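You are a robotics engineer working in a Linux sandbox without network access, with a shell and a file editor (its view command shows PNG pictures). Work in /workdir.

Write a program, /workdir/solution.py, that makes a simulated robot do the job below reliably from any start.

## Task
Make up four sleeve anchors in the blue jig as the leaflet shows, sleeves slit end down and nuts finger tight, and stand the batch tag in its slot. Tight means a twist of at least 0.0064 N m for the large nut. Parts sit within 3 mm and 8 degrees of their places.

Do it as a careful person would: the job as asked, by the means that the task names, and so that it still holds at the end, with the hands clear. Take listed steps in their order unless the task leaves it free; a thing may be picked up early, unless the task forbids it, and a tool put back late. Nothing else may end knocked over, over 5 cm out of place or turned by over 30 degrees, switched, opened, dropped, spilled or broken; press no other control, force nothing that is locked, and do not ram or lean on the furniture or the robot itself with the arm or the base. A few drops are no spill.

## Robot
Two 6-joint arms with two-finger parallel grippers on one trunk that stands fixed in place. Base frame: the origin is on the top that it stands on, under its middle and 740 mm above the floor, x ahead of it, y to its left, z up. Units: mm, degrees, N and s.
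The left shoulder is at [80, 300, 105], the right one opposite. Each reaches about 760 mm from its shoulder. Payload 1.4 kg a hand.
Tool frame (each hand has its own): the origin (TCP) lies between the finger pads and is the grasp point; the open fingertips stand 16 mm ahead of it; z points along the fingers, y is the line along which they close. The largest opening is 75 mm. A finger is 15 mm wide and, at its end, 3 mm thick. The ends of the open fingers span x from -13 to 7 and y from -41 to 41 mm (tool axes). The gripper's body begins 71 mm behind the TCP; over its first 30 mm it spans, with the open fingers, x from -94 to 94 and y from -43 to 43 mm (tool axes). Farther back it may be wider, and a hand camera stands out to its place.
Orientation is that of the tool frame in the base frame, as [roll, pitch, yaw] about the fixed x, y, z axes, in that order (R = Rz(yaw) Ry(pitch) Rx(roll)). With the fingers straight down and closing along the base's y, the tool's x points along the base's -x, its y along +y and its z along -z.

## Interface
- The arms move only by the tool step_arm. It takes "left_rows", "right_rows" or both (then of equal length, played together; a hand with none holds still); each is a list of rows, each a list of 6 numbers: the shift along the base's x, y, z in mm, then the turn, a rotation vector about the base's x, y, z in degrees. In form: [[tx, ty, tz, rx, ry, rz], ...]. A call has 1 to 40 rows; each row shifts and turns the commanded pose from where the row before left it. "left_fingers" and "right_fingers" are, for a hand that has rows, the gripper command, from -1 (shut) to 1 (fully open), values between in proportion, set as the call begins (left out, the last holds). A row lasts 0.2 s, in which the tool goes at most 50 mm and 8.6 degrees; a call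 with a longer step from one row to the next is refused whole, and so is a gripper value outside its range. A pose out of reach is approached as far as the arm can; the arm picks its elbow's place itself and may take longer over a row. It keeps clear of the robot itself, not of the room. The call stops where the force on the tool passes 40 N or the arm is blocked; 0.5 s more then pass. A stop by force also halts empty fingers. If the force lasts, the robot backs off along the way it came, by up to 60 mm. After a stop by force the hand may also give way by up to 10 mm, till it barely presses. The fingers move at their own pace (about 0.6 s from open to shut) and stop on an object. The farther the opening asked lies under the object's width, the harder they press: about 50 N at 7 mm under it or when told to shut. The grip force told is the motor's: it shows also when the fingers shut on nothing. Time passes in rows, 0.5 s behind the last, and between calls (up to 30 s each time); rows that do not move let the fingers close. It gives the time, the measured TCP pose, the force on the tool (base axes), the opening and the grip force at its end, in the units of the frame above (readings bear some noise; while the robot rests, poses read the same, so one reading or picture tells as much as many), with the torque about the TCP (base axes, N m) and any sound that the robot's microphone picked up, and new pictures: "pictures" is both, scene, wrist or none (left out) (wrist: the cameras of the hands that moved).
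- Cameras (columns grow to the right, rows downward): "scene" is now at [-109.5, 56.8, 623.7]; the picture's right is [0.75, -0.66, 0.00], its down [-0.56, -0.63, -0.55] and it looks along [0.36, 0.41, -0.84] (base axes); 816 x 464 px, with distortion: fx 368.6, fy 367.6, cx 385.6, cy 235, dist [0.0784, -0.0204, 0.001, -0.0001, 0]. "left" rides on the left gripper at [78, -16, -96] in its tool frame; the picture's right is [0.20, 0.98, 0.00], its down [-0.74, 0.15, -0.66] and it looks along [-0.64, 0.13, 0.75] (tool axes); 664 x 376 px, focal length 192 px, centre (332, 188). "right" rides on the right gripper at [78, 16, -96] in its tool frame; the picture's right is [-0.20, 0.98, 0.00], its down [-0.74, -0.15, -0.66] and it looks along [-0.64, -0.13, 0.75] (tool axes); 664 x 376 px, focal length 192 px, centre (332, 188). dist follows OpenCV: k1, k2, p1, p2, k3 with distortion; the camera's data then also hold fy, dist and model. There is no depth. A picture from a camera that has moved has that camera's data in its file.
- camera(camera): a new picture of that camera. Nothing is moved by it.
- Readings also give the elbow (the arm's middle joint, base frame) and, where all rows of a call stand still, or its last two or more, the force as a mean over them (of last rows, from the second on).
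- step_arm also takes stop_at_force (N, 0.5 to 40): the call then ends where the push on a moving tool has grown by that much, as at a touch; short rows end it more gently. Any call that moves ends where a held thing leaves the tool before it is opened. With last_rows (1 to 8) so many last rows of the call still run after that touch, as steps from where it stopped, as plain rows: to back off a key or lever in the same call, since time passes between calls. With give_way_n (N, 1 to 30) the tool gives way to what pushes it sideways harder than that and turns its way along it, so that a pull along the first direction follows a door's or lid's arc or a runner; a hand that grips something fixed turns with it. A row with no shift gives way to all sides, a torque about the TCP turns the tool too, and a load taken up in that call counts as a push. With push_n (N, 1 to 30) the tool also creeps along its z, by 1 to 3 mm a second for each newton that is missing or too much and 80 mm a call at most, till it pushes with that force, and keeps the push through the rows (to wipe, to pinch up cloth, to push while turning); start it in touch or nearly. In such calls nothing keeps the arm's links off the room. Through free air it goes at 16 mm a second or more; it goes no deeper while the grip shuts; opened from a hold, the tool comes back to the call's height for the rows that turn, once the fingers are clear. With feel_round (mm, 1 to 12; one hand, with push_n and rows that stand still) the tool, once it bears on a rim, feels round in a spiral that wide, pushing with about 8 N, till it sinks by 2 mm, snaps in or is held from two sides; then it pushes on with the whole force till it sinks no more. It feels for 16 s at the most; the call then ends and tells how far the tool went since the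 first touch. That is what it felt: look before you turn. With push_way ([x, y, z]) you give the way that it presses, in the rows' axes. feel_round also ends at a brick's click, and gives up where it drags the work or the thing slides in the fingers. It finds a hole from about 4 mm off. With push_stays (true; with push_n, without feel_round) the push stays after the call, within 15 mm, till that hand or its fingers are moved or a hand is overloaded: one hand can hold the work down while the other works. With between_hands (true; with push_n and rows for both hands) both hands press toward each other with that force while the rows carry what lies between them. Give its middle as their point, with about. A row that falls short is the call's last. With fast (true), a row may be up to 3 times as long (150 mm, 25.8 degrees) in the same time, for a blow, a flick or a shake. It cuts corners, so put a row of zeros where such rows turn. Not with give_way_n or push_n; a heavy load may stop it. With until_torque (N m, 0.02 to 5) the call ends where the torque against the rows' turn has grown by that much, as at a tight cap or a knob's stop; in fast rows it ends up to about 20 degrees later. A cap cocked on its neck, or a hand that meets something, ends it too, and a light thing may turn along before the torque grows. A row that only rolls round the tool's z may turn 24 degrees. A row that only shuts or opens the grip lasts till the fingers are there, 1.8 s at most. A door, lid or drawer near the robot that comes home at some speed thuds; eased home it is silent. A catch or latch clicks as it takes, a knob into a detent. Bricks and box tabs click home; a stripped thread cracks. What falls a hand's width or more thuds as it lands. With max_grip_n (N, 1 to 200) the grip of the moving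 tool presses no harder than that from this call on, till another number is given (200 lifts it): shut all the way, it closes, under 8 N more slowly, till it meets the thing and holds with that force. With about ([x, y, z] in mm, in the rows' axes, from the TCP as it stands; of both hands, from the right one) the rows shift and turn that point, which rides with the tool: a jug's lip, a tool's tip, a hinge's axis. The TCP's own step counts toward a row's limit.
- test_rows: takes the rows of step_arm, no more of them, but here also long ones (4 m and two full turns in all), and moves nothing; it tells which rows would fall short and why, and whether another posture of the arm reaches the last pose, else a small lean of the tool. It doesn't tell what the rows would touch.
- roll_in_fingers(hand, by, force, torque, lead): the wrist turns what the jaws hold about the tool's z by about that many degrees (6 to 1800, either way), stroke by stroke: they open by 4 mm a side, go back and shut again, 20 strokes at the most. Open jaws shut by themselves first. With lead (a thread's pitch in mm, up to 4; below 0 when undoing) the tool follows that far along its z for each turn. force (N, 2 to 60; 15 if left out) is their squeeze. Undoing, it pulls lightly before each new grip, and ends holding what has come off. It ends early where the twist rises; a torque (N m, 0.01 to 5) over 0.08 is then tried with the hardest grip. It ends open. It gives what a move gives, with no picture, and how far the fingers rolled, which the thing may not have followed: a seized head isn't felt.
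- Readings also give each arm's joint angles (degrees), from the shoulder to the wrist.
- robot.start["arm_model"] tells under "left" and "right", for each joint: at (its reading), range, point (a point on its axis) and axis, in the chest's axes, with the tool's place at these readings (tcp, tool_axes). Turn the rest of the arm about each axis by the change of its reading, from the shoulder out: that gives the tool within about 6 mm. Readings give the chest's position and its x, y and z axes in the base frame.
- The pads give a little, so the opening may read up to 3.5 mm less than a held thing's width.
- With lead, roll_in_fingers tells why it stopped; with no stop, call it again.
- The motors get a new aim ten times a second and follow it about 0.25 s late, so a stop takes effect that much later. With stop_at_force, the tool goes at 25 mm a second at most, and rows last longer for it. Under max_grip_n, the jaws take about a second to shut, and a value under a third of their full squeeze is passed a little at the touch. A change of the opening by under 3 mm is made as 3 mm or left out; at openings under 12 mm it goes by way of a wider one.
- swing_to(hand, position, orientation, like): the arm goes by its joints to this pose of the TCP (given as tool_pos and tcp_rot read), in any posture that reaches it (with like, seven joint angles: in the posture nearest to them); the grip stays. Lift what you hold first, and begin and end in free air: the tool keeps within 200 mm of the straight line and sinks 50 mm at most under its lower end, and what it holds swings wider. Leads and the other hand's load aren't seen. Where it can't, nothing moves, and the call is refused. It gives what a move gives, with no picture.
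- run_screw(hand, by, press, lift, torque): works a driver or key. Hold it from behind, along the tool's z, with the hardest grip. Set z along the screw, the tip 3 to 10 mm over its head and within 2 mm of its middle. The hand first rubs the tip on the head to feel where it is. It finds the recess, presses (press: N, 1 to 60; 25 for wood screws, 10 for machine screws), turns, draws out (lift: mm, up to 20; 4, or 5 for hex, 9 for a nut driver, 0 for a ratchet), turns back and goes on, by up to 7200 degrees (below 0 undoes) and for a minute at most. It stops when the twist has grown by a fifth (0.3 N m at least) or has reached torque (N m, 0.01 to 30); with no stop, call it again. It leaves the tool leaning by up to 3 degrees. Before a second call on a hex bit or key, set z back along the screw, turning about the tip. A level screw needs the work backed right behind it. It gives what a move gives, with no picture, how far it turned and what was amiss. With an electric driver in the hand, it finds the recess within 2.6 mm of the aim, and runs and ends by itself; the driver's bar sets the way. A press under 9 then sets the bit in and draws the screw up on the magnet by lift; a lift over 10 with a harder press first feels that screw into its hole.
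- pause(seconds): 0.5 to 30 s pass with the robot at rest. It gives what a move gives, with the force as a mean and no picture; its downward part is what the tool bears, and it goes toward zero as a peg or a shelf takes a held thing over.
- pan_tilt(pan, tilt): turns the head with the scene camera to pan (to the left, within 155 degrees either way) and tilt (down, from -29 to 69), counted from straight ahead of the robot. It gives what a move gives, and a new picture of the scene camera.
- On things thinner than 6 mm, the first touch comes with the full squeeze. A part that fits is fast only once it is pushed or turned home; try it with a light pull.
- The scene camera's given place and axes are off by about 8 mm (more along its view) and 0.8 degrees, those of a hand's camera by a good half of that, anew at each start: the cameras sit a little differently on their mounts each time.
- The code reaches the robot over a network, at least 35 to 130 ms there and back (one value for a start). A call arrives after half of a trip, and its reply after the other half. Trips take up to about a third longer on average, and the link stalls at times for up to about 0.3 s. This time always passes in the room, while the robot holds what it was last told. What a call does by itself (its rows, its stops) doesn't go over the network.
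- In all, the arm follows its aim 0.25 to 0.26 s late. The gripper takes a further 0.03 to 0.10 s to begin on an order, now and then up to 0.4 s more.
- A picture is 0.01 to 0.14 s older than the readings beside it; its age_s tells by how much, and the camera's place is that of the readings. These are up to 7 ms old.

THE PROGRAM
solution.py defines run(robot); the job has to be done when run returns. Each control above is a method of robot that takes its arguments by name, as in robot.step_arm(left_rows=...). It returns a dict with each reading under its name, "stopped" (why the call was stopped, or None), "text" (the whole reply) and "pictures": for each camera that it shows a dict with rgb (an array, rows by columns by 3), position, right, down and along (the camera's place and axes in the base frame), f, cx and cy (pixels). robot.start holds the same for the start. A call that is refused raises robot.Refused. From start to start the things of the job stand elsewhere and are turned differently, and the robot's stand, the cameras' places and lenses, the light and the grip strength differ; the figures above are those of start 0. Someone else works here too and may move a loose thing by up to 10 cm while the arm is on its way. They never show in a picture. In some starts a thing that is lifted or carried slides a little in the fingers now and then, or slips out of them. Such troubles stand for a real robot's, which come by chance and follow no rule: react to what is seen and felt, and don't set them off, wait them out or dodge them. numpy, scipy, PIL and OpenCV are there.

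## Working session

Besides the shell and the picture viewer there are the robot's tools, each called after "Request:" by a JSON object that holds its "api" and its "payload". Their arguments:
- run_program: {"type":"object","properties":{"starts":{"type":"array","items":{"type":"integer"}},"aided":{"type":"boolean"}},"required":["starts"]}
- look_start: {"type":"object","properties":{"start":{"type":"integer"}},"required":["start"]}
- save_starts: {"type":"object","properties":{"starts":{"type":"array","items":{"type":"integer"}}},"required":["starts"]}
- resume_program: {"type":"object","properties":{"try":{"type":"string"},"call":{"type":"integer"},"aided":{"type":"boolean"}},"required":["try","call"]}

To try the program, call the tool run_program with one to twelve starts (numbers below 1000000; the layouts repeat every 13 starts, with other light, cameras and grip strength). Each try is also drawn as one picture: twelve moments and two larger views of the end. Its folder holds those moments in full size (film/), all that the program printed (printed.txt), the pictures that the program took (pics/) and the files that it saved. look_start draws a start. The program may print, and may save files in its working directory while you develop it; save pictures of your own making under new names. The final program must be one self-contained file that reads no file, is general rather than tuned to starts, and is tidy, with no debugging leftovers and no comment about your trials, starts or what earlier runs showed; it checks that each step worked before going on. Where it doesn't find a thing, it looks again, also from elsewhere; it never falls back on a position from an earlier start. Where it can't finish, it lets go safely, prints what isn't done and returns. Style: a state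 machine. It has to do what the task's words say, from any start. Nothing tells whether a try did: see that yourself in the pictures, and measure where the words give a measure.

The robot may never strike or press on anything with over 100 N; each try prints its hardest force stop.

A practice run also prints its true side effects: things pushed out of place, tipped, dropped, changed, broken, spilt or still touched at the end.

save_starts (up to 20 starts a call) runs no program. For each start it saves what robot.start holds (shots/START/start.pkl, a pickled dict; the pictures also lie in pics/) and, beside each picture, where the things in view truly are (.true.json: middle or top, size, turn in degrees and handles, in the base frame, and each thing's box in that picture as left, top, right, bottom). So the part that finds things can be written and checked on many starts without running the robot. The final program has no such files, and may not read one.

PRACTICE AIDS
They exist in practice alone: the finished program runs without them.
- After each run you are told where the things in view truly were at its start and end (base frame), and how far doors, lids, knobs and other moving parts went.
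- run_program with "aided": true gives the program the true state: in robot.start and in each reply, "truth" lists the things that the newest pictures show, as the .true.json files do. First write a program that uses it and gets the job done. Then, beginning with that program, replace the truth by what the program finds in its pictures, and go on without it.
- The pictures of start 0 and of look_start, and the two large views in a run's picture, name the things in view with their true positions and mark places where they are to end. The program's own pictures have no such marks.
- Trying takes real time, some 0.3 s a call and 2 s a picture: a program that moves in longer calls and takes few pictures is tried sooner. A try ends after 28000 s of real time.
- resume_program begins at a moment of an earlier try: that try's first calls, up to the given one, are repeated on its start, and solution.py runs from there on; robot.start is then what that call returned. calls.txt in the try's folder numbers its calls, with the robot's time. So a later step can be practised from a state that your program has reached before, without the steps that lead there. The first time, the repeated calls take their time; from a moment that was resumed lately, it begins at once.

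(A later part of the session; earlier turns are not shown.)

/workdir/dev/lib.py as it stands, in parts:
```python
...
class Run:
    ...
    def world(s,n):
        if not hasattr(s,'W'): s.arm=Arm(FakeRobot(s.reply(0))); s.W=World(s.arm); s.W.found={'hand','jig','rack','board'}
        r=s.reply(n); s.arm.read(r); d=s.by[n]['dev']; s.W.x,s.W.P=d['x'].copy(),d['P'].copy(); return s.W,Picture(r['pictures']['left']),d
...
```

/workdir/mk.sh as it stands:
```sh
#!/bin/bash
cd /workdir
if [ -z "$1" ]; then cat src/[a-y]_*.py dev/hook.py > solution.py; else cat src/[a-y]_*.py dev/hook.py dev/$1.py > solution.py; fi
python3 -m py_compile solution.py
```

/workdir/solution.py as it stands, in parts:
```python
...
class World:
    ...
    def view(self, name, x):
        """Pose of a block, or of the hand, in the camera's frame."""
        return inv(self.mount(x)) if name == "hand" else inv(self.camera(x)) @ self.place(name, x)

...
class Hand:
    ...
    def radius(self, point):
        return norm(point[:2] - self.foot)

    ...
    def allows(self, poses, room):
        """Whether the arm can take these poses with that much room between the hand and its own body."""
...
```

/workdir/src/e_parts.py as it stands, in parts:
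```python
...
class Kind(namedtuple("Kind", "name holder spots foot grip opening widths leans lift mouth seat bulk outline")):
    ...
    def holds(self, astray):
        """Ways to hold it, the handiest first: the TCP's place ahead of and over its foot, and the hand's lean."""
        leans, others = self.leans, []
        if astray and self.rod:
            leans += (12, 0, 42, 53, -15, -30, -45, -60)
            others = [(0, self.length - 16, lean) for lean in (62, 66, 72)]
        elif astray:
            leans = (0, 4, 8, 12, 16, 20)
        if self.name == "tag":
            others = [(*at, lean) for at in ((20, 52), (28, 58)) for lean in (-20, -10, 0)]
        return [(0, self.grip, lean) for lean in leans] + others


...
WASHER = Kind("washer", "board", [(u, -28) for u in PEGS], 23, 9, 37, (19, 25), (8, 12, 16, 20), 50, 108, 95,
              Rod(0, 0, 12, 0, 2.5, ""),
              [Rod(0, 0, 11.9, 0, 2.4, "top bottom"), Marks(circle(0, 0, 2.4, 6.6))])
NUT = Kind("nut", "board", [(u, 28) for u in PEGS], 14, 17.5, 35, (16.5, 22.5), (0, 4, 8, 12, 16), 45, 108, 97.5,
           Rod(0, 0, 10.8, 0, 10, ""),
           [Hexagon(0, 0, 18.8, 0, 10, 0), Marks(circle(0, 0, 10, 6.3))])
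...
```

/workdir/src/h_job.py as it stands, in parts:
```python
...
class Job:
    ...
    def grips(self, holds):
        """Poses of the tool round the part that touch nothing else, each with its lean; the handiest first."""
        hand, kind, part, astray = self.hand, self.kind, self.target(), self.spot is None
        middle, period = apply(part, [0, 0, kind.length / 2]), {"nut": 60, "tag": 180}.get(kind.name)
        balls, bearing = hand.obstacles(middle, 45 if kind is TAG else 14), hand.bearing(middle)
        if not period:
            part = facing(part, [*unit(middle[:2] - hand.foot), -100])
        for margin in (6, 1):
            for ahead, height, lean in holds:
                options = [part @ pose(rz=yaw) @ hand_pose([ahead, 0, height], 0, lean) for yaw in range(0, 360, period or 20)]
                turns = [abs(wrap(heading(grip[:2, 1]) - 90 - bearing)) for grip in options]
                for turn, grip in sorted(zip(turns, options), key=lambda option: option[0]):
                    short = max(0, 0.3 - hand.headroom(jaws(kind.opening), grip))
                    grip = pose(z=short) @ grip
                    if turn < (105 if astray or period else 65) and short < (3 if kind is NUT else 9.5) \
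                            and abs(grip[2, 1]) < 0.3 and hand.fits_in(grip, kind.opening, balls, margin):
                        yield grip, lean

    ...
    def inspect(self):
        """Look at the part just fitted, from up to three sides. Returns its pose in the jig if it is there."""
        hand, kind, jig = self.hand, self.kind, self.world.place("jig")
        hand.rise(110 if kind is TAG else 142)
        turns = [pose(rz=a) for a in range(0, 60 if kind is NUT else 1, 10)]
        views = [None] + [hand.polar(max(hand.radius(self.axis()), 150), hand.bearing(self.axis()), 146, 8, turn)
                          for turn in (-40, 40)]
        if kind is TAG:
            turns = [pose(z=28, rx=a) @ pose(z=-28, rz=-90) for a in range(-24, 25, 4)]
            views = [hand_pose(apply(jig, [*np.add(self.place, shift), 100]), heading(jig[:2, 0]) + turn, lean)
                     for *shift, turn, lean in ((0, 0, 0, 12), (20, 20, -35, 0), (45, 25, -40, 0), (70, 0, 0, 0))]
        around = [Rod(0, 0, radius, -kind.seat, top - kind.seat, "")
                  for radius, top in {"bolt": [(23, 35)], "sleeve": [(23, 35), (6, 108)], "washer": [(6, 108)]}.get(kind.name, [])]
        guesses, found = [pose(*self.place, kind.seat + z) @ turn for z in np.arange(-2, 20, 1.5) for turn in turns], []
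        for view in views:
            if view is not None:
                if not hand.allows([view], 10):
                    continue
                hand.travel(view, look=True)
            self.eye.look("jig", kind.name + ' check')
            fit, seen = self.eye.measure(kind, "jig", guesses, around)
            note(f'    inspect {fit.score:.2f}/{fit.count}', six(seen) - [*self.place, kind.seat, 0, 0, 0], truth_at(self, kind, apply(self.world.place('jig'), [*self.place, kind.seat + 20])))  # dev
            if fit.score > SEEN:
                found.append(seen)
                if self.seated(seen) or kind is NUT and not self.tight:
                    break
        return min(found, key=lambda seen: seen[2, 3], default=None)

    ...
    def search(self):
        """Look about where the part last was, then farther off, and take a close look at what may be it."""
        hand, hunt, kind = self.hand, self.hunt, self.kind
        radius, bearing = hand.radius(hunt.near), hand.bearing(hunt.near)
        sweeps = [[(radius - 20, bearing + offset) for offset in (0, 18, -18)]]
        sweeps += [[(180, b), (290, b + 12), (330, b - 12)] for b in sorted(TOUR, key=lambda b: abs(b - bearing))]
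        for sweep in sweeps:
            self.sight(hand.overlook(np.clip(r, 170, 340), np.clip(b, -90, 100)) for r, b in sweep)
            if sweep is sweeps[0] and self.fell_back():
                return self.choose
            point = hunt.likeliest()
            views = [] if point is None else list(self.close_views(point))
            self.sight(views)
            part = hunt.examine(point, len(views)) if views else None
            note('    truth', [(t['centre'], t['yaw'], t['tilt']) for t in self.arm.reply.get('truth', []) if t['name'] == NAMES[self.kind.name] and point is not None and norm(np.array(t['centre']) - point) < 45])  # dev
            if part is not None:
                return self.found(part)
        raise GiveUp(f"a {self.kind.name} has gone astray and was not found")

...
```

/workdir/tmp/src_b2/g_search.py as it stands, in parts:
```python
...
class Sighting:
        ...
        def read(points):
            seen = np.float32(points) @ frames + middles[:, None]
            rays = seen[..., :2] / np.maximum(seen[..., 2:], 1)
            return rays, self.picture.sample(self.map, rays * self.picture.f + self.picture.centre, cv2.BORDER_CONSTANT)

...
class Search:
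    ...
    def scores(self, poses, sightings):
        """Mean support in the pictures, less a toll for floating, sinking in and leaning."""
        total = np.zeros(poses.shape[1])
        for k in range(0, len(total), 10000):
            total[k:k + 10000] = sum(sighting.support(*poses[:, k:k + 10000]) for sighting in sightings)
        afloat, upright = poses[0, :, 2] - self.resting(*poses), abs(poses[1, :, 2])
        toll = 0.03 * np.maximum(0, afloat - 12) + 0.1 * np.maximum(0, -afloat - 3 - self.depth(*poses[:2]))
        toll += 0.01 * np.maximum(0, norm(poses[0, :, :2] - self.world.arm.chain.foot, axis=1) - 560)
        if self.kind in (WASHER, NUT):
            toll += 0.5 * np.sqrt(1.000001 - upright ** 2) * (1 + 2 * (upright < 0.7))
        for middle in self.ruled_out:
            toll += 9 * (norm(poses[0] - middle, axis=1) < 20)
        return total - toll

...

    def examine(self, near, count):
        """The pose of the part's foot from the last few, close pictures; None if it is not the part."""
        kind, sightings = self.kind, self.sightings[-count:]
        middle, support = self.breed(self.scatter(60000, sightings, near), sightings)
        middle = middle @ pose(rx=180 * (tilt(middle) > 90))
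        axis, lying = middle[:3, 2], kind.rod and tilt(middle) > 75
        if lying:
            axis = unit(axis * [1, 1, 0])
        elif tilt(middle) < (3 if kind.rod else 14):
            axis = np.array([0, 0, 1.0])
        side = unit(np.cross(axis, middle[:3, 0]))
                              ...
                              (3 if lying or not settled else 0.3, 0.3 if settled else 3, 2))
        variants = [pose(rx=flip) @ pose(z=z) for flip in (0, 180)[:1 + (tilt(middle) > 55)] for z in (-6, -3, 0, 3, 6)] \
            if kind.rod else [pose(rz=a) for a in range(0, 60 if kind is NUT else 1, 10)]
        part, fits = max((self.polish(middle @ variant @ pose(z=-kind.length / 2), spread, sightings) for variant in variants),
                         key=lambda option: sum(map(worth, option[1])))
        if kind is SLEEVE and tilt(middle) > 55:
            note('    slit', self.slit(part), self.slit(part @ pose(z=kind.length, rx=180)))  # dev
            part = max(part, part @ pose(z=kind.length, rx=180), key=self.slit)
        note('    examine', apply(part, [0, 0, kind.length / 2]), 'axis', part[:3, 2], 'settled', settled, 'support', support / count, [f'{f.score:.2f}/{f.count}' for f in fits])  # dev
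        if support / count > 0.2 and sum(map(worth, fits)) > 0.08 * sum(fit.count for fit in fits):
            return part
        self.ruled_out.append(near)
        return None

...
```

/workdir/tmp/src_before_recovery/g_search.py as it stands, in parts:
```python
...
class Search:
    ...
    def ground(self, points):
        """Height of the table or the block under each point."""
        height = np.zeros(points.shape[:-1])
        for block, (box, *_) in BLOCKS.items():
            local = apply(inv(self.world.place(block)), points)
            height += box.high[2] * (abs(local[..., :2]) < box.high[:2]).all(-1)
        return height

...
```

```bash
cd /workdir && sed -i 's/short < (3 if kind is NUT else 9.5)/short < (3 if kind is NUT else 11)/' src/h_job.py && sed -i 's/for lean in (62, 66, 72)\]/for lean in (62, 57, 68, 75, 80)]/' src/e_parts.py && ./mk.sh x6 && python3 dev/t32.py; cat dev/t30.py; cat dev/st.sh; cat dev/sum.sh
```

```text
0 bolt t 1.1 -179/431:L-90>r62 -175/428:L-90>r62 -159/222:L-90>r62 -135/416:L-90>r62 -84/391:r62 -76/393:r68 -68/366:L105>r62 -64/257:L90>r62 0/282:r75 16/332:r80 44/417:L90>r62 54/444:L90>r62 76/274:r62 82/430:r68 83/407:r62 93/435:r62 154/377:L-90>r62 156/296:L-90>r62 165/409:L-90>r62 178/278:L-90>r62
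0 sleeve t 1.1 -164/272:L-90>r62 -134/380:L-90>r62 -129/408:L-90>r62 -128/328:L-90>r62 -120/351:L-90>r62 -114/448:L-90>r62 -110/206:L-90>r62 -65/443:L90>r62 -56/414:L90>r62 22/269:r68 46/274:r62 60/414:L90>r62 89/438:r62 98/321:L90>r62 99/297:r62 131/433:L-90>r62 133/172:L-90>r62 149/412:L-90>r62 166/323:L-90>r62 176/392:L-90>r62
4 bolt t 1.1 -166/419:L-90>r62 -157/347:L-90>r62 -149/277:L-90>r62 -136/277:L-90>r62 -130/373:L-90>r62 -99/247:r62 -63/400:L90>r62 -5/448:L90>r62 15/259:r68 37/294:r68 91/442:r62 96/360:r62 108/205:L-90>r62 108/363:L-90>r62 117/363:L-90>r62 117/430:L-90>r62 131/424:L-90>r62 173/361:L-90>r62 173/403:L-90>r62 179/310:L-90>r62
4 sleeve t 1.0 -165/306:L-90>r62 -149/295:L-90>r62 -121/208:L-90>r62 -117/359:L-90>r62 -100/387:r62 -94/420:L90>r62 -79/188:r62 -61/352:L90>r62 -39/406:L90>r62 -38/182:r62 -8/397:L90>r62 23/207:r62 32/376:L90>r62 40/365:L90>r62 52/220:r62 65/290:r62 69/401:r68 71/196:r62 77/317:L90>r62 153/268:L-90>r62
7 bolt t 0.8 -163/413:L-90>r62 -140/352:L-90>r62 -121/431:L-90>r62 -116/424:L-90>r62 -102/302:r62 -77/306:L90>r62 -64/178:r62 -52/417:L90>r62 -5/309:r75 23/261:r68 27/365:r80 40/314:r75 41/337:- 45/317:- 63/257:r62 64/363:r68 84/358:r62 100/445:r62 104/209:- 175/265:L-90>r62
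7 sleeve t 1.0 -151/278:L-90>r62 -127/328:L-90>r62 -126/419:L-90>r62 -102/262:L90>r62 -87/383:r62 -86/413:r62 -83/229:r62 -63/379:r68 -34/420:L90>r62 -24/193:r68 -24/196:L90>r62 0/282:r68 12/187:L90>r62 25/234:r62 27/205:L90>r62 46/352:L90>r62 54/242:L90>r62 120/331:L-90>r62 166/441:L-90>r62 180/365:L-90>r62
# replay stray searches of runs: python3 dev/t30.py run...
import sys; runs=sys.argv[1:]
exec(open('/workdir/dev/lib.py').read())
NAMES={'bolt':'long anchor bolt','sleeve':'long slit sleeve','washer':'large washer','nut':'large nut','tag':'batch tag'}
OUT=[]
def note(*a): OUT.append(a)
for name in runs:
    R=Run(name); eps=[]; kind=None; new=False
    for l in open(R.dir+'/dev.txt'):
        if l.startswith('DROP '): kind=l.split()[1]; eps.append((kind,[]))
        if '] sight:' in l and eps: eps[-1][1].append(int(l.split('[')[1].split(']')[0]))
    for k,ns in eps:
        if not ns: continue
        kind=K[k]; S=None; t0=time.time(); W,_,d=R.world(ns[0]); known=[apply(W.place(b),[x,y,0])[:2] for b,st in ((kind.holder,d['kept']),('jig',d['fitted'])) for x,y in st[k]]
        T={tuple(t['centre']):t for n in ns[:12] for t in R.by[n]['reply']['truth'] if t['name']==NAMES[k] and all(norm(np.array(t['centre'][:2])-p)>22 for p in known)}
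        for n in ns[:3]:
            W,pic,d=R.world(n); stock=Stock(); stock.kept,stock.fitted=d['kept'],d['fitted']; pic.cover(W.fingers()+HOUSING_IN_VIEW,W.view('hand',W.x),3)
            S=S or Search(W,kind,None); S.sightings.append(Sighting(pic,W,stock,kind))
        S.likeliest(); _,p,tl,sc=OUT[-1]
        print(name[-2:],k,ns[0],p.round(),'tilt %.0f score %.2f t %.0f'%(tl,sc,time.time()-t0),'|',[(c,t['tilt']) for c,t in T.items()][:3],'OK' if any(norm(p-c)<22 for c in T) else 'WRONG')
#!/bin/bash
for d in "$@"; do echo "== $d"; grep -E "^DROP |examine|truth \[|likeliest|slit|GIVEUP|STOPPED|BAD|locate|inspect|REFIT|HOP|seated|^LOST|grip lean" $d/dev.txt | sed 's/  */ /g; s/settled//; s/support/s/' | awk '/^DROP /{on=1} /grip lean/{if(!on)next} {print} /inspect 0.[5-9]/{on=0}' | cut -c1-${W:-150} | head -${N:-60}; done
#!/bin/bash
# summary of troubles in runs
for d in "$@"; do echo "== $d"; grep -E "HEAL|RECOVER|STOPPED|DROPPED|BAD|NOT SEEN|RETAKE|LOST|sound" $d/dev.txt | cut -c1-200 | head -${N:-12}
python3 - $d <<'P'
import sys,re,numpy as np
L=open(sys.argv[1]+'/dev.txt').read().split('\n'); kind=None; g={}; ins={}; tw=[]; seat={}; fnd=[]; jig=[]
for l in L:
    if l.startswith('APPROACH'): kind=l.split()[1]
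    m=re.match(r'\s+gauge (\S+)/(\d+) \S+ \[(.*?)\] other (\S+)/(\d+) \S+ \[(.*?)\]',l)
    if m:
        z=float(m[3].split()[2]); g.setdefault(kind,[]).append(max(float(m[1]),float(m[4])))
        if abs(z)>3 or abs(float(m[6].split()[2]))>4: print('   slide',kind,l[:200])
    m=re.match(r'\s+inspect (\S+)/(\d+) \[(.*?)\](.*)',l)
    if m: ins.setdefault(kind,[]).append(f'{m[1]}:{float(m[3].split()[2]):.1f}'+(m[3]+m[4] if kind=='tag' else ''))
    m=re.match(r'\s+twist (\S+) (\S+)',l)
    if m: tw.append(float(m[2]))
    m=re.match(r'\s+seated (\S+) (\S+)',l)
    if m: seat.setdefault(kind,[]).append(round(float(m[1])-float(m[2]),1))
    m=re.search(r' jig (\d+)/(\d+)',l)
    if m and int(m[2])>=60: jig.append(int(m[1]))
    m=re.search(r' (rack|board) (\d+)/(\d+)',l)
    if m and int(m[3])>=60: fnd.append(int(m[2]))
print('   gauge min',{k:min(v) for k,v in g.items()},'jig',sorted(jig)[:3],'holder',sorted(fnd)[:3]); print('   inspect',ins); print('   seat',seat); print('   twist',tw)
P
done
```

```bash
cd /workdir && python3 - <<'E'
p='src/g_search.py'; s=open(p).read()
a='''        if self.kind in (WASHER, NUT):
            toll += 0.5 * np.sqrt(1.000001 - upright ** 2) * (1 + 2 * (upright < 0.7))
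'''
b='''        askew = np.sqrt(1.000001 - upright ** 2)
        if self.kind in (WASHER, NUT):
            toll += 0.5 * askew * (1 + 2 * (upright < 0.7))
        else:
            toll += 1.5 * askew * upright * (self.world.ground(poses[0], self.kind.length / 2) == 0)
'''
assert a in s; s=s.replace(a,b); open(p,'w').write(s)
p='src/h_job.py'; s=open(p).read()
a="hunt.examine(point, len(views)) if views"; assert a in s; s=s.replace(a,"hunt.examine(point) if views"); open(p,'w').write(s)
p='src/g_search.py'; s=open(p).read()
s=s.replace('''    def examine(self, near, count):''','''    def examine(self, near):''').replace("kind, sightings = self.kind, self.sightings[-count:]","kind, sightings = self.kind, self.sightings[-3:]").replace("support / count","support / 3")
open(p,'w').write(s)
E
./mk.sh x6 && python3 dev/dry.py 0 4 6 && ./mk.sh x10
```

```text
0 8 todo 0 t 767 calls 485 cpu 6 margin 2.5 stops 0 gaps [14.43, 14.43, 14.46, 14.68] {'bolt': 12, 'sleeve': 5, 'washer': 16, 'nut': 25, 'tag': -1} legs [65, 0, 0]Traceback (most recent call last):
  File "/workdir/dev/dry.py", line 47, in <module>
    print('    ',' '.join(f"{l.split()[2]}/{float(l.split()[4]):.0f}" for l in txt if 'grip lean' in l))
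                 ~~~~~~~~^^^^^^^^^^^^^^^^^^^^^^^^^^^^^^^^^^^^^^^^^^^^^^^^^^^^^^^^^^^^^^^^^^^^^^^^^^^^^^
  File "/workdir/dev/dry.py", line 47, in <genexpr>
    print('    ',' '.join(f"{l.split()[2]}/{float(l.split()[4]):.0f}" for l in txt if 'grip lean' in l))
                                            ~~~~~^^^^^^^^^^^^^^
ValueError: could not convert string to float: 'turn'
```

Request:
{"api": "run_program", "payload": {"starts": [43,45,53,54], "aided": true}}

```text
start 43: the program ran to its end; ended at 956 s after 980 calls; force stops 0; side effects: none; picture: runs/027_start43/film.png
truly, at the start (base frame, mm): long anchor bolt middle [317.0, -90.0, 58.0], turned 81.0 degrees; long slit sleeve middle [308.0, -149.0, 46.0], turned 91.0 degrees; large washer middle [293.0, 465.0, 24.0], turned 89.0 degrees; long anchor bolt middle [262.0, -81.0, 58.0], turned 81.0 degrees; long slit sleeve middle [252.0, -140.0, 46.0], turned 56.0 degrees; long anchor bolt middle [207.0, -71.0, 58.0], turned 81.0 degrees; long slit sleeve middle [197.0, -131.0, 46.0], turned 116.0 degrees; large washer middle [181.0, 468.0, 24.0], turned 89.0 degrees; long anchor bolt middle [152.0, -62.0, 58.0], turned 81.0 degrees; long slit sleeve middle [142.0, -122.0, 46.0], turned 81.0 degrees; large washer middle [125.0, 469.0, 24.0], turned 89.0 degrees; batch tag middle [68.0, 499.0, 42.0], turned 89.0 degrees; large nut middle [294.0, 521.0, 19.0], turned 89.0 degrees; large nut middle [238.0, 523.0, 19.0], turned 102.0 degrees; large nut middle [182.0, 524.0, 19.0], turned 115.0 degrees; large nut middle [126.0, 525.0, 19.0], turned 128.0 degrees
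truly, at the end (base frame, mm): long slit sleeve middle [165.0, 76.0, 57.0], turned 134.0 degrees; large washer middle [165.0, 76.0, 96.0], turned -6.0 degrees; long slit sleeve middle [165.0, 244.0, 57.0], turned 124.0 degrees; large washer middle [165.0, 244.0, 96.0], turned 54.0 degrees; long slit sleeve middle [165.0, 132.0, 57.0], turned 170.0 degrees; large washer middle [166.0, 132.0, 96.0], turned -34.0 degrees; long slit sleeve middle [165.0, 188.0, 57.0], turned 154.0 degrees; large washer middle [165.0, 188.0, 96.0], turned -53.0 degrees; batch tag middle [155.0, 310.0, 36.0], turned 90.0 degrees; large nut middle [165.0, 76.0, 112.0], turned -127.0 degrees; large nut middle [165.0, 244.0, 112.0], turned -92.0 degrees; large nut middle [165.0, 132.0, 112.0], turned -121.0 degrees; large nut middle [165.0, 188.0, 112.0], turned -111.0 degrees; drilled bolt holder middle [229.0, -105.0, 17.0], turned 81.0 degrees; red box middle [165.0, -430.0, 21.0], turned -176.0 degrees; nut and washer holder middle [186.0, 495.0, 14.0], turned 88.0 degrees

start 45: the program ran to its end; ended at 874 s after 607 calls; force stops 0; side effects: none; picture: runs/027_start45/film.png
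truly, at the start (base frame, mm): long anchor bolt middle [287.0, -99.0, 58.0], turned 72.0 degrees; long slit sleeve middle [269.0, -157.0, 46.0], turned 82.0 degrees; long anchor bolt middle [234.0, -82.0, 58.0], turned 72.0 degrees; long slit sleeve middle [215.0, -139.0, 46.0], turned 47.0 degrees; large washer middle [195.0, 447.0, 24.0], turned 85.0 degrees; long anchor bolt middle [180.0, -65.0, 58.0], turned 72.0 degrees; long slit sleeve middle [162.0, -122.0, 46.0], turned 107.0 degrees; large washer middle [140.0, 453.0, 24.0], turned 85.0 degrees; long anchor bolt middle [127.0, -48.0, 58.0], turned 72.0 degrees; long slit sleeve middle [109.0, -105.0, 46.0], turned 72.0 degrees; large washer middle [84.0, 458.0, 24.0], turned 85.0 degrees; batch tag middle [29.0, 491.0, 42.0], turned 85.0 degrees; large nut middle [256.0, 498.0, 19.0], turned 85.0 degrees; large nut middle [201.0, 503.0, 19.0], turned 98.0 degrees; large nut middle [145.0, 508.0, 19.0], turned 111.0 degrees; large nut middle [89.0, 514.0, 19.0], turned 124.0 degrees
truly, at the end (base frame, mm): long slit sleeve middle [215.0, 126.0, 57.0], turned 140.0 degrees; large washer middle [215.0, 126.0, 96.0], turned 0.0 degrees; long slit sleeve middle [215.0, 294.0, 57.0], turned 156.0 degrees; large washer middle [216.0, 295.0, 96.0], turned 32.0 degrees; long slit sleeve middle [216.0, 182.0, 57.0], turned -171.0 degrees; large washer middle [216.0, 182.0, 96.0], turned -31.0 degrees; long slit sleeve middle [216.0, 238.0, 57.0], turned 176.0 degrees; large washer middle [216.0, 237.0, 96.0], turned -43.0 degrees; batch tag middle [205.0, 360.0, 36.0], turned 90.0 degrees; large nut middle [215.0, 126.0, 112.0], turned -108.0 degrees; large nut middle [215.0, 294.0, 112.0], turned -60.0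 degrees; large nut middle [215.0, 182.0, 112.0], turned -97.0 degrees; large nut middle [215.0, 238.0, 112.0], turned -82.0 degrees; red box middle [215.0, -380.0, 21.0], turned -176.0 degrees; drilled bolt holder middle [198.0, -101.0, 17.0], turned 72.0 degrees; counter tray right inner wall middle [215.0, -506.0, 2.0], turned to 0.0 degrees (shut 90.0, open 0.0)
truly, parts that move: counter tray right inner wall turns from 90 (shut) to 0 (open) degrees: 0 at the start, 0 to 0 on the way, 0 at the end

start 53: the program ran to its end; ended at 919 s after 605 calls; force stops 0; side effects: none; picture: runs/027_start53/film.png
truly, at the start (base frame, mm): long anchor bolt middle [330.0, 58.0, 58.0], turned 115.0 degrees; long slit sleeve middle [355.0, 3.0, 46.0], turned 125.0 degrees; large washer middle [356.0, 565.0, 24.0], turned 93.0 degrees; long anchor bolt middle [280.0, 34.0, 58.0], turned 115.0 degrees; long slit sleeve middle [305.0, -20.0, 46.0], turned 90.0 degrees; large washer middle [300.0, 562.0, 24.0], turned 93.0 degrees; long anchor bolt middle [229.0, 11.0, 58.0], turned 115.0 degrees; long slit sleeve middle [254.0, -44.0, 46.0], turned 150.0 degrees; large washer middle [244.0, 560.0, 24.0], turned 93.0 degrees; long anchor bolt middle [178.0, -12.0, 58.0], turned 115.0 degrees; long slit sleeve middle [203.0, -67.0, 46.0], turned 115.0 degrees; large washer middle [188.0, 557.0, 24.0], turned 93.0 degrees; batch tag middle [129.0, 582.0, 42.0], turned 93.0 degrees; large nut middle [353.0, 621.0, 19.0], turned 93.0 degrees; large nut middle [297.0, 618.0, 19.0], turned 106.0 degrees; large nut middle [241.0, 615.0, 19.0], turned 119.0 degrees
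truly, at the end (base frame, mm): long slit sleeve middle [215.0, 226.0, 57.0], turned -177.0 degrees; large washer middle [215.0, 225.0, 96.0], turned 26.0 degrees; long anchor bolt middle [215.0, 394.0, 58.0], turned 154.0 degrees; long slit sleeve middle [215.0, 394.0, 57.0], turned 127.0 degrees; large washer middle [215.0, 394.0, 96.0], turned 81.0 degrees; long slit sleeve middle [215.0, 282.0, 57.0], turned -115.0 degrees; large washer middle [215.0, 282.0, 96.0], turned 32.0 degrees; long anchor bolt middle [215.0, 338.0, 58.0], turned 153.0 degrees; long slit sleeve middle [215.0, 338.0, 57.0], turned 150.0 degrees; large washer middle [215.0, 338.0, 96.0], turned 35.0 degrees; large nut middle [215.0, 226.0, 112.0], turned -87.0 degrees; large nut middle [215.0, 394.0, 112.0], turned -30.0 degrees; large nut middle [215.0, 282.0, 112.0], turned -69.0 degrees; large nut middle [215.0, 338.0, 112.0], turned 12.0 degrees; red box middle [215.0, -280.0, 21.0], turned -176.0 degrees; counter tray right front ear middle [307.0, -474.0, 2.0], turned to 0.0 degrees (shut 90.0, open 0.0)
truly, parts that move: counter tray right front ear turns from 90 (shut) to 0 (open) degrees: 0 at the start, 0 to 0 on the way, 0 at the end

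start 54: the program ran to its end; ended at 855 s after 571 calls; force stops 0; side effects: none; picture: runs/027_start54/film.png
truly, at the start (base frame, mm): long anchor bolt middle [280.0, -20.0, 58.0], turned 51.0 degrees; long slit sleeve middle [242.0, -67.0, 46.0], turned 61.0 degrees; large washer middle [352.0, 611.0, 24.0], turned 91.0 degrees; long anchor bolt middle [236.0, 15.0, 58.0], turned 51.0 degrees; long slit sleeve middle [198.0, -32.0, 46.0], turned 26.0 degrees; large washer middle [296.0, 610.0, 24.0], turned 91.0 degrees; long anchor bolt middle [192.0, 50.0, 58.0], turned 51.0 degrees; long slit sleeve middle [155.0, 3.0, 46.0], turned 86.0 degrees; large washer middle [240.0, 609.0, 24.0], turned 91.0 degrees; long anchor bolt middle [148.0, 85.0, 58.0], turned 51.0 degrees; long slit sleeve middle [111.0, 38.0, 46.0], turned 51.0 degrees; large washer middle [184.0, 608.0, 24.0], turned 91.0 degrees; batch tag middle [125.0, 635.0, 42.0], turned 91.0 degrees; large nut middle [351.0, 667.0, 19.0], turned 91.0 degrees; large nut middle [295.0, 666.0, 19.0], turned 104.0 degrees; large nut middle [239.0, 665.0, 19.0], turned 117.0 degrees
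truly, at the end (base frame, mm): long slit sleeve middle [215.0, 226.0, 57.0], turned 142.0 degrees; large washer middle [215.0, 226.0, 96.0], turned 17.0 degrees; long slit sleeve middle [215.0, 394.0, 57.0], turned 82.0 degrees; large washer middle [215.0, 395.0, 96.0], turned 69.0 degrees; long slit sleeve middle [215.0, 282.0, 57.0], turned -167.0 degrees; large washer middle [215.0, 282.0, 96.0], turned 30.0 degrees; long slit sleeve middle [215.0, 338.0, 57.0], turned 103.0 degrees; large washer middle [216.0, 338.0, 96.0], turned 38.0 degrees; large nut middle [215.0, 226.0, 112.0], turned -27.0 degrees; large nut middle [215.0, 394.0, 112.0], turned -27.0 degrees; large nut middle [215.0, 282.0, 112.0], turned -66.0 degrees; large nut middle [215.0, 338.0, 112.0], turned -45.0 degrees; red box middle [215.0, -280.0, 21.0], turned -176.0 degrees; counter tray right front ear middle [307.0, -474.0, 2.0], turned to 0.0 degrees (shut 90.0, open 0.0); counter tray right inner wall middle [215.0, -406.0, 2.0], turned to 0.0 degrees (shut 90.0, open 0.0); counter tray right wall top middle [215.0, -438.0, 2.0], turned to 0.0 degrees (shut 90.0, open 0.0)
truly, parts that move: counter tray right front ear turns from 90 (shut) to 0 (open) degrees: 0 at the start, 0 to 0 on the way, 0 at the end; counter tray right inner wall turns from 90 (shut) to 0 (open) degrees: 0 at the start, 0 to 0 on the way, 0 at the end; counter tray right wall top turns from 90 (shut) to 0 (open) degrees: 0 at the start, 0 to 0 on the way, 0 at the end
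```

```bash
cd /workdir && sed -i 's/float(l.split()\[4\])/float(l.split()[5])/' dev/dry.py && N=8 dev/sum.sh runs/027_* | cut -c1-420; for d in runs/027_*; do cat $d/printed.txt | head -5; done; grep -n -A12 "^REACH tag" runs/027_start43/dev.txt | cut -c1-200 | head -40
```

```text
== runs/027_start43
STOPPED out of reach
RECOVER tag (np.float64(-10.1), np.float64(150.55)) t 931.50
STOPPED out of reach
RECOVER tag (np.float64(-10.1), np.float64(150.55)) t 935.80
STOPPED out of reach
RECOVER tag (np.float64(-10.1), np.float64(150.55)) t 939.30
STOPPED out of reach
RECOVER tag (np.float64(-10.1), np.float64(150.55)) t 942.70
   gauge min {'bolt': 0.7, 'sleeve': 0.79, 'washer': 0.63, 'nut': 0.52, 'tag': 0.75} jig [45, 50, 50] holder [48, 59, 61]
   inspect {'bolt': ['0.84:2.5', '0.74:3.5', '0.84:2.6', '0.69:2.4'], 'sleeve': ['0.82:2.4', '0.75:1.0', '0.82:2.5', '0.75:1.1'], 'washer': ['0.69:1.0', '0.69:1.0', '0.75:1.0', '0.74:1.0'], 'nut': ['0.66:11.5', '0.65:10.1', '0.68:12.8', '0.59:11.3'], 'tag': ["0.74:-2.0  0.17  -0.01  -2.03   0.47   1.06 -89.62 ('TRUTH', [155.0, 310.0, 36.0], 90.0, 0)"]}
   seat {'bolt': [1.2, 1.2, 0.7, 1.0], 'sleeve': [1.4, 1.2, 1.2, 0.5], 'washer': [-0.0, -0.4, 0.4, 0.0], 'tag': [0.5]}
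   twist []
== runs/027_start45
   slide tag     gauge 0.66/39 12 [-0.21 -0.18  0.35 -0.17  0.29 -0.  ] other 0.74/37 14 [-0.02  0.07 -5.84  0.05  0.09  0.  ] ('TRUTH', [-3.3, -4.5, -0.8], 1)
   gauge min {'bolt': 0.62, 'sleeve': 0.65, 'washer': 0.56, 'nut': 0.54, 'tag': 0.59} jig [44, 50, 50] holder [50, 51, 53]
   inspect {'bolt': ['0.78:1.2', '0.80:2.4', '0.54:2.4', '0.82:1.1'], 'sleeve': ['0.62:1.0', '0.67:1.0', '0.53:5.4', '0.67:1.0'], 'washer': ['0.63:-0.4', '0.58:-0.4', '0.74:1.0', '0.62:1.0'], 'nut': ['0.47:11.5', '0.50:11.5', '0.61:11.4', '0.47:7.0'], 'tag': ["0.87:-0.6  0.     0.07  -0.58  -0.21  -0.26 -90.06 ('TRUTH', [205.0, 360.0, 36.0], 90.0, 0)"]}
   seat {'bolt': [0.8, 0.7, 0.9, 0.5], 'sleeve': [0.1, 0.2, 0.6, 1.6], 'washer': [0.0, -0.2, 0.4, 1.0], 'tag': [-1.1]}
   twist []
== runs/027_start53
   slide tag     gauge 0.52/31 5 [-0.09 -0.11  0.59 -0.11  0.2  -0.  ] other 0.76/31 13 [ 0.03 -0.07 -5.96 -0.06  0.02  0.  ] ('TRUTH', [-2.6, 1.5, -0.7], 0)
   slide tag     gauge 0.77/31 13 [ 0.02 -0.18 -6.   -0.17 -0.01  0.  ] other 0.77/31 13 [ 0.02 -0.18 -6.03 -0.17 -0.01  0.  ] ('TRUTH', [-3.3, 2.7, 6.2], 0)
   gauge min {'bolt': 0.62, 'sleeve': 0.78, 'washer': 0.75, 'nut': 0.53, 'tag': 0.72} jig [39, 45, 47] holder [61, 61, 61]
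   inspect {'bolt': ['0.74:3.5', '0.73:1.0', '0.86:2.4', '0.82:0.9'], 'sleeve': ['0.69:1.0', '0.65:2.6', '0.73:0.9', '0.77:1.0'], 'washer': ['0.68:1.0', '0.76:1.1', '0.63:2.4', '0.58:1.0'], 'nut': ['0.67:10.1', '0.64:11.6', '0.67:11.6', '0.61:11.4'], 'tag': ["0.88:-0.5 -0.12  -0.25  -0.52   0.69  -0.18 -89.88 ('TRUTH', [205.0, 460.0, 36.0], 90.0, 0)"]}
   seat {'bolt': [0.7, 0.4, 0.7, -0.3], 'sleeve': [1.0, 0.4, 0.8, 0.7], 'washer': [1.0, 0.5, 1.3, 0.5], 'tag': [-7.9]}
   twist []
== runs/027_start54
   gauge min {'bolt': 0.67, 'sleeve': 0.8, 'washer': 0.74, 'nut': 0.57, 'tag': 0.69} jig [53, 53, 55] holder [54, 55, 60]
   inspect {'bolt': ['0.70:1.2', '0.79:1.1', '0.87:2.5', '0.86:1.1'], 'sleeve': ['0.67:1.1', '0.64:1.0', '0.71:1.0', '0.75:1.1'], 'washer': ['0.80:1.0', '0.86:1.1', '0.70:-0.4', '0.73:1.0'], 'nut': ['0.63:11.5', '0.64:10.0', '0.71:11.5', '0.64:10.2'], 'tag': ["0.84:-0.5 -0.18   0.23  -0.52   0.43  -0.95 -89.94 ('TRUTH', [205.0, 461.0, 36.0], 90.0, 0)"]}
   seat {'bolt': [0.3, 0.4, 0.5, 0.4], 'sleeve': [1.2, 0.7, 1.2, 0.2], 'washer': [0.4, 0.2, 0.3, 0.7], 'tag': [-0.6]}
   twist []
1191:REACH tag (np.float64(-10.1), np.float64(150.55)) t 884.70
1192-    turn 82.84 room 1.50 r 82.18
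1193-    grip lean -20 jig turn -2.84 r 227.84 at [28. -0. 58.]
1194-    travel legs 1 gap 22.42
1195-      . 931 [ 51.54 527.64 104.9 ] F [ 0.  -2.9 -0.2] w 16.00  
1196-  [931] tag above: board 88/167 shift [ 0.23  0.24 -0.63]
1197-TAKE tag (np.float64(-10.1), np.float64(150.55)) t 896.60
1198-      . 932 [ 52.02 527.79  76.48] F [-0.4 -1.1  1. ] w 16.00  
1199-      . 933 [ 52.46 529.06  72.14] F [-0.2 -0.5  1.2] w 16.00  
1200-      . 934 [ 50.83 527.26  71.49] F [0.7 0.7 0.2] w 16.00  
1201-      . 935 [ 50.83 527.27  71.5 ] F [0.1 1.5 1.3] w 16.00  
1202-  [935] tag around: board 90/124 shift [ 0.05 -0.01 -0.51]
1203-      . 936 [ 50.87 527.19  71.17] F [0.4 1.2 1.2] w 1.10  
```

```bash
cd /workdir && sed -n '1203,1330p' runs/027_start43/dev.txt | cut -c1-260 | sed 's/np.float64//g'; echo; grep -A60 "^LIFT tag" runs/027_start53/dev.txt | cut -c1-220 | sed 's/np.float64//g'
```

```text
      . 936 [ 50.87 527.19  71.17] F [0.4 1.2 1.2] w 1.10  
LIFT tag ((-10.1), (150.55)) t 903.20
      . 937 [ 51.29 526.71  93.72] F [-0.2  0.  -0.9] w 1.10  
      . 938 [ 51.06 526.72  97.04] F [ 0.6 -0.5 -1.3] w 1.10  
  [938] tag lifted: shift [0. 0. 0.]
    gauge 0.77/58 25 [-0.55  0.13  0.16  0.05  0.41 -0.  ] other 0.81/54 25 [-0.47 -0.01  1.92  0.03  0.36  0.  ] ('TRUTH', [15.2, -1.7, -0.6], 1)
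CARRY tag ((-10.1), (150.55)) t 906.10
    turn 82.88 room 5 r 82.20
    travel legs 1 gap 14.73
      . 941 [193.24 344.26 131.29] F [-0.2  2.4 -0.4] w 1.10  
  [941] tag near: jig 61/157 shift [-0.25  0.28  0.08]
    gauge 0.75/55 22 [-0.52  0.12  0.21  0.08  0.52  0.  ] other 0.74/57 22 [-0.62  0.23 -1.68  0.08  0.59 -0.  ] ('TRUTH', [12.9, -1.5, -1.8], 1)
AIM tag ((-10.1), (150.55)) t 912.50
      . 942 [141.12 339.77  96.4 ] F [2.  0.8 1.4] w 1.10  
  [942] tag high: jig 58/78 shift [-0.54 -0.65 -0.19]
    gauge 0.84/60 30 [-0.77  0.06  0.35  0.01  0.68 -0.  ] other 0.85/60 30 [-0.78  0.07  0.16  0.01  0.68 -0.  ] ('TRUTH', [12.8, -1.3, -1.9], 1)
      . 943 [141.11 339.27  85.81] F [ 0.1 -0.3  1. ] w 1.10  
      . 944 [141.11 339.27  85.81] F [-0.9 -0.6  1.3] w 1.10  
  [944] tag hover: jig 64/75 shift [-0.06 -0.09 -0.09]
    gauge 0.79/63 27 [-0.81  0.09  0.53  0.01  0.76 -0.  ] other 0.81/61 28 [-0.71 -0.02  1.97  0.    0.69  0.  ] ('TRUTH', [13.4, -0.6, -1.6], 1)
INSERT tag ((-10.1), (150.55)) t 917.10
      . 945 [141.13 339.06  82.67] F [-0.8  1.7  0.8] w 1.10  
    down 26 err [-0.08 -0.08 -0.31] [0. 0.]
      . 946 [141.12 338.62  80.28] F [-1.7  1.4  1.2] w 1.10  
    down 24 err [-0.1  -0.52 -0.71] [0. 0.]
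      . 947 [141.81 339.49  78.98] F [-1.6 -0.5  0.8] w 1.10  
    down 22 err [ 0.59  0.35 -0.01] [0. 0.]
      . 948 [141.31 339.    75.5 ] F [-0.7  0.8  1.7] w 1.10  
    down 19 err [ 0.1  -0.14 -0.49] [0. 0.]
      . 949 [141.39 338.65  72.6 ] F [-1.1  0.1  1. ] w 1.10  
    down 16 err [ 0.17 -0.48 -0.39] [0. 0.]
SEAT tag ((-10.1), (150.55)) t 921.40
      . 950 [141.37 338.3   68.46] F [-1.3 -1.4 -0.3] w 1.10  
    down 12 err [-0.07 -0.94 -0.49] [0. 0.]
      . 951 [141.57 338.54  66.75] F [-0.5  1.4  3.5] w 1.10  
    down 8 err [ 0.25 -0.69  1.81] [0. 0.]
      . 952 [141.7  338.43  66.21] F [0.5 3.2 7.3] w 1.10  
    down 4 err [ 0.38 -1.21  5.47] [0. 0.]
    seated 9.47 9
      . 953 [141.76 338.08  67.22] F [0.6 2.8 1.6] w 1.10  
      . 954 [141.67 338.55  67.21] F [0.9 1.  1.1] w 16.00  
CHECK tag ((-10.1), (150.55)) t 926.20
      . 955 [140.63 336.62 108.7 ] F [-0.6 -0.2 -1.4] w 16.00  
    travel legs 1 gap 18.73
      . 958 [133.36 328.77 101.47] F [ 0.2  0.7 -0.3] w 16.00  ["left hand out of reach, approached as far as the arm can: row 13 (row 13: the arm would meet the robot's body; short by 1.0 mm and 5.0 degrees)"]
STOPPED out of reach
RECOVER tag ((-10.1), (150.55)) t 931.50
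      . 959 [133.27 328.77 101.47] F [1.1 1.1 0.3] w 16.00  
      . 960 [132.47 328.27 121.89] F [ 0.1  0.6 -0.8] w 16.00  
CHECK tag ((-10.1), (150.55)) t 934.20
    travel legs 1 gap 19.68
      . 963 [133.33 329.48 117.66] F [1.  0.9 1.4] w 16.00  ["left hand out of reach, approached as far as the arm can: row 3 (row 3: the arm would meet the robot's body; short by 2.0 mm and 5.0 degrees)"]
STOPPED out of reach
RECOVER tag ((-10.1), (150.55)) t 935.80
      . 964 [133.33 329.48 117.66] F [0.9 1.  1.2] w 16.00  
      . 965 [132.1  328.95 122.21] F [-1.1  0.8 -1.6] w 16.00  
CHECK tag ((-10.1), (150.55)) t 938.00
    travel legs 1 gap 19.68
      . 968 [134.02 329.89 121.2 ] F [0.2 0.4 0. ] w 16.00  ["left hand out of reach, approached as far as the arm can: row 2 (row 2: the arm would meet the robot's body; short by 2.0 mm and 5.0 degrees)"]
STOPPED out of reach
RECOVER tag ((-10.1), (150.55)) t 939.30
      . 969 [134.02 329.89 121.2 ] F [0.8 0.5 1. ] w 16.00  
      . 970 [132.56 329.48 121.47] F [ 0.8 -0.4 -1. ] w 16.00  
CHECK tag ((-10.1), (150.55)) t 941.60
    travel legs 1 gap 19.68
      . 973 [133.4  329.96 121.05] F [0.4 0.5 1.3] w 16.00  ["left hand out of reach, approached as far as the arm can: row 1 (row 1: the arm would meet the robot's body; short by 3.0 mm and 3.0 degrees)"]
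STOPPED out of reach
RECOVER tag ((-10.1), (150.55)) t 942.70
      . 974 [133.4  329.86 121.05] F [-0.5  1.9  1. ] w 16.00  
      . 975 [132.06 329.26 122.23] F [-1.1  0.5 -2.1] w 16.00  
CHECK tag ((-10.1), (150.55)) t 945.00
    travel legs 1 gap 19.68
      . 978 [160.2  332.22  99.83] F [0.6 1.1 1.5] w 16.00  
  [978] tag check: jig 45/267 shift [-0.44 -0.61 -0.32]
    inspect 0.74/44 [  0.17  -0.01  -2.03   0.47   1.06 -89.62] ('TRUTH', [155.0, 310.0, 36.0], 90.0, 0)
JUDGE tag ((-10.1), (150.55)) t 948.60
CHOOSE tag ((-10.1), (150.55)) t 948.60
FINISH tag ((-10.1), (150.55)) t 948.60
      . 979 [158.08 330.86 141.47] F [-1.  -0.1 -2.2] w 16.00  
    travel legs 1 gap 66.97
      . 980 [347.94 296.37 184.15] F [-2.8  0.3 -1.7] w 16.00  
  [980] end: jig 0/0 shift [0. 0. 0.]

LIFT tag ((-10.1), (150.55)) t 879.50
      . 578 [132.54 579.41  80.42] F [-0.9 -2.  -2.8] w 1.10  
      . 579 [132.44 578.26  99.91] F [ 0.   0.1 -1.1] w 1.10  
  [579] tag lifted: shift [0. 0. 0.]
    gauge 0.72/37 14 [0.09 0.08 0.32 0.05 0.05 0.  ] other 0.72/37 14 [0.09 0.08 0.32 0.05 0.05 0.  ] ('TRUTH', [-4.4, 2.7, -0.2], 1)
CARRY tag ((-10.1), (150.55)) t 882.60
    turn 42.77 room 10 r 215.90
    travel legs 1 gap 30.46
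      . 581 [248.01 498.22 119.32] F [1.9 2.4 1.4] w 1.10  
  [581] tag near: jig 45/137 shift [-0.22  0.54  0.23]
    gauge 0.83/38 18 [ 0.01 -0.02  0.51 -0.02  0.14  0.  ] other 0.82/38 18 [-0.09 -0.11  1.73 -0.02  0.14  0.  ] ('TRUTH', [-3.7, 2.8, -0.2], 0)
AIM tag ((-10.1), (150.55)) t 885.80
      . 582 [207.42 453.32  83.95] F [2.2 1.6 0.3] w 1.10  
  [582] tag high: jig 70/58 shift [0. 0. 0.]
    gauge 0.52/31 5 [-0.09 -0.11  0.59 -0.11  0.2  -0.  ] other 0.76/31 13 [ 0.03 -0.07 -5.96 -0.06  0.02  0.  ] ('TRUTH', [-2.6, 1.5, -0.7], 0)
      . 583 [207.35 457.52  79.22] F [ 0.4 -1.3  1.1] w 1.10  
      . 584 [207.17 457.12  78.01] F [-1.  -1.1  0. ] w 1.10  
      . 585 [207.18 457.02  77.79] F [ 0.7 -1.4  0. ] w 1.10  
      . 586 [207.39 457.03  77.28] F [-0.2 -1.1  0. ] w 1.10  
      . 587 [207.39 457.03  77.28] F [-0.5 -0.4  0.4] w 1.10  
  [587] tag hover: jig 77/55 shift [0. 0. 0.]
    gauge 0.77/31 13 [ 0.02 -0.18 -6.   -0.17 -0.01  0.  ] other 0.77/31 13 [ 0.02 -0.18 -6.03 -0.17 -0.01  0.  ] ('TRUTH', [-3.3, 2.7, 6.2], 0)
INSERT tag ((-10.1), (150.55)) t 892.90
      . 588 [208.11 457.28  76.88] F [0.3 0.3 1.3] w 1.10  
      . 589 [207.51 457.79  75.28] F [2.3 0.2 1.3] w 1.10  
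    down 26 err [-0.23  0.88 -0.25] [0. 0.]
      . 590 [207.73 457.87  72.99] F [0.6 0.3 0.8] w 1.10  
    down 24 err [ 0.08  0.96 -0.55] [0. 0.]
      . 591 [207.57 457.44  71.37] F [-0.1  0.5  1.6] w 1.10  
    down 22 err [-0.26  0.53 -0.16] [0. 0.]
      . 592 [207.7  457.3   68.17] F [-0.2  0.4  1.5] w 1.10  
    down 19 err [-0.12  0.4  -0.37] [0. 0.]
      . 593 [208.23 457.77  65.06] F [-0.5  1.   1.1] w 1.10  
    down 16 err [ 0.41  0.87 -0.47] [0. 0.]
SEAT tag ((-10.1), (150.55)) t 897.80
      . 594 [208.65 457.86  61.79] F [-0.1 -0.7  1.5] w 1.10  
    down 12 err [1.08 0.87 0.26] [0. 0.]
      . 595 [208.11 457.3   57.17] F [-0.1  0.4  0.7] w 1.10  
    down 8 err [ 0.38  0.4  -0.36] [0. 0.]
      . 596 [207.47 456.87  52.95] F [0.4 2.2 1.3] w 1.10  
    down 4 err [-0.36 -0.04 -0.58] [0. 0.]
      . 597 [207.98 456.95  50.86] F [-0.1  1.5  5.6] w 1.10  
    down -1 err [0.25 0.04 2.33] [0. 0.]
      . 598 [207.49 457.46  50.65] F [ 1.3  2.1 10.3] w 1.10  
    down -6 err [-0.24  0.56  7.11] [0. 0.]
    seated 1.11 9
      . 599 [207.88 456.85  51.07] F [-0.1 -0.3  1.8] w 1.10  
      . 600 [207.79 456.75  50.76] F [0.1 0.3 1.5] w 16.10  
CHECK tag ((-10.1), (150.55)) t 904.30
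      . 601 [207.06 456.69 108.39] F [-0.3 -0.4 -1.6] w 16.10  
    travel legs 1 gap 18.09
      . 603 [208.14 459.49  98.85] F [ 0.5  1.6 -0.5] w 16.10  
  [603] tag check: jig 49/221 shift [-0.32  0.18 -0.2 ]
    inspect 0.88/44 [ -0.12  -0.25  -0.52   0.69  -0.18 -89.88] ('TRUTH', [205.0, 460.0, 36.0], 90.0, 0)
JUDGE tag ((-10.1), (150.55)) t 911.30
CHOOSE tag ((-10.1), (150.55)) t 911.30
FINISH tag ((-10.1), (150.55)) t 911.30
      . 604 [207.45 459.89 141.25] F [-1.8 -1.5 -1.4] w 16.10  
    travel legs 1 gap 42.19
      . 605 [347.72 300.65 184.84] F [-2.4  0.9 -2.3] w 16.10  
  [605] end: jig 0/0 shift [0. 0. 0.]
```

```bash
cd /workdir && python3 - <<'E'
p='src/h_job.py'; s=open(p).read()
a='''                if not hand.allows([view], 10):
                    continue
'''
b='''                if hand.radius(view[:3, 3]) < 120 or not hand.allows([view], 10 + 3 * self.failures):
                    continue
'''
assert a in s; s=s.replace(a,b); open(p,'w').write(s)
E
./mk.sh x6 && python3 dev/dry.py 0 4 6; ./mk.sh x10; tail -3 solution.py
```

```text
0 8 todo 0 t 766 calls 485 cpu 6 margin 2.5 stops 0 gaps [14.43, 14.43, 14.46, 14.68] {'bolt': 12, 'sleeve': 5, 'washer': 16, 'nut': 19, 'tag': -1} legs [65, 0, 0]
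     20/0 20/0 20/0 20/0 20/0 20/0 20/0 20/0 8/-0 8/0 8/0 8/0 0/13 0/-2 0/22 0/13 0/-30 0/15 0/-23 0/-12 0/4
4 8 todo 0 t 780 calls 487 cpu 7 margin 3.1 stops 0 gaps [7.0, 14.62, 14.74, 14.89] {'bolt': 9, 'sleeve': 5, 'washer': 16, 'nut': 20, 'tag': -1} legs [64, 1, 0]
     20/0 20/0 20/0 24/0 20/0 20/-0 20/0 24/0 8/0 8/0 8/0 8/0 0/15 0/-4 0/28 0/-24 0/-22 0/-17 0/-15 0/2 0/1
6 9 todo 0 t 766 calls 485 cpu 7 margin 3.5 stops 0 gaps [14.54, 14.71, 14.81, 14.97] {'bolt': 10, 'sleeve': 5, 'washer': 16, 'nut': 16, 'tag': -1} legs [65, 0, 0]
     20/0 20/0 20/0 20/0 20/0 20/0 20/0 20/0 8/0 8/0 8/-0 8/0 0/3 0/25 0/17 0/-18 0/30 0/27 0/-20 0/-7 0/-14
        return J.choose
    return _finish(J)
Job.lift,Job.finish=lift,finish
```

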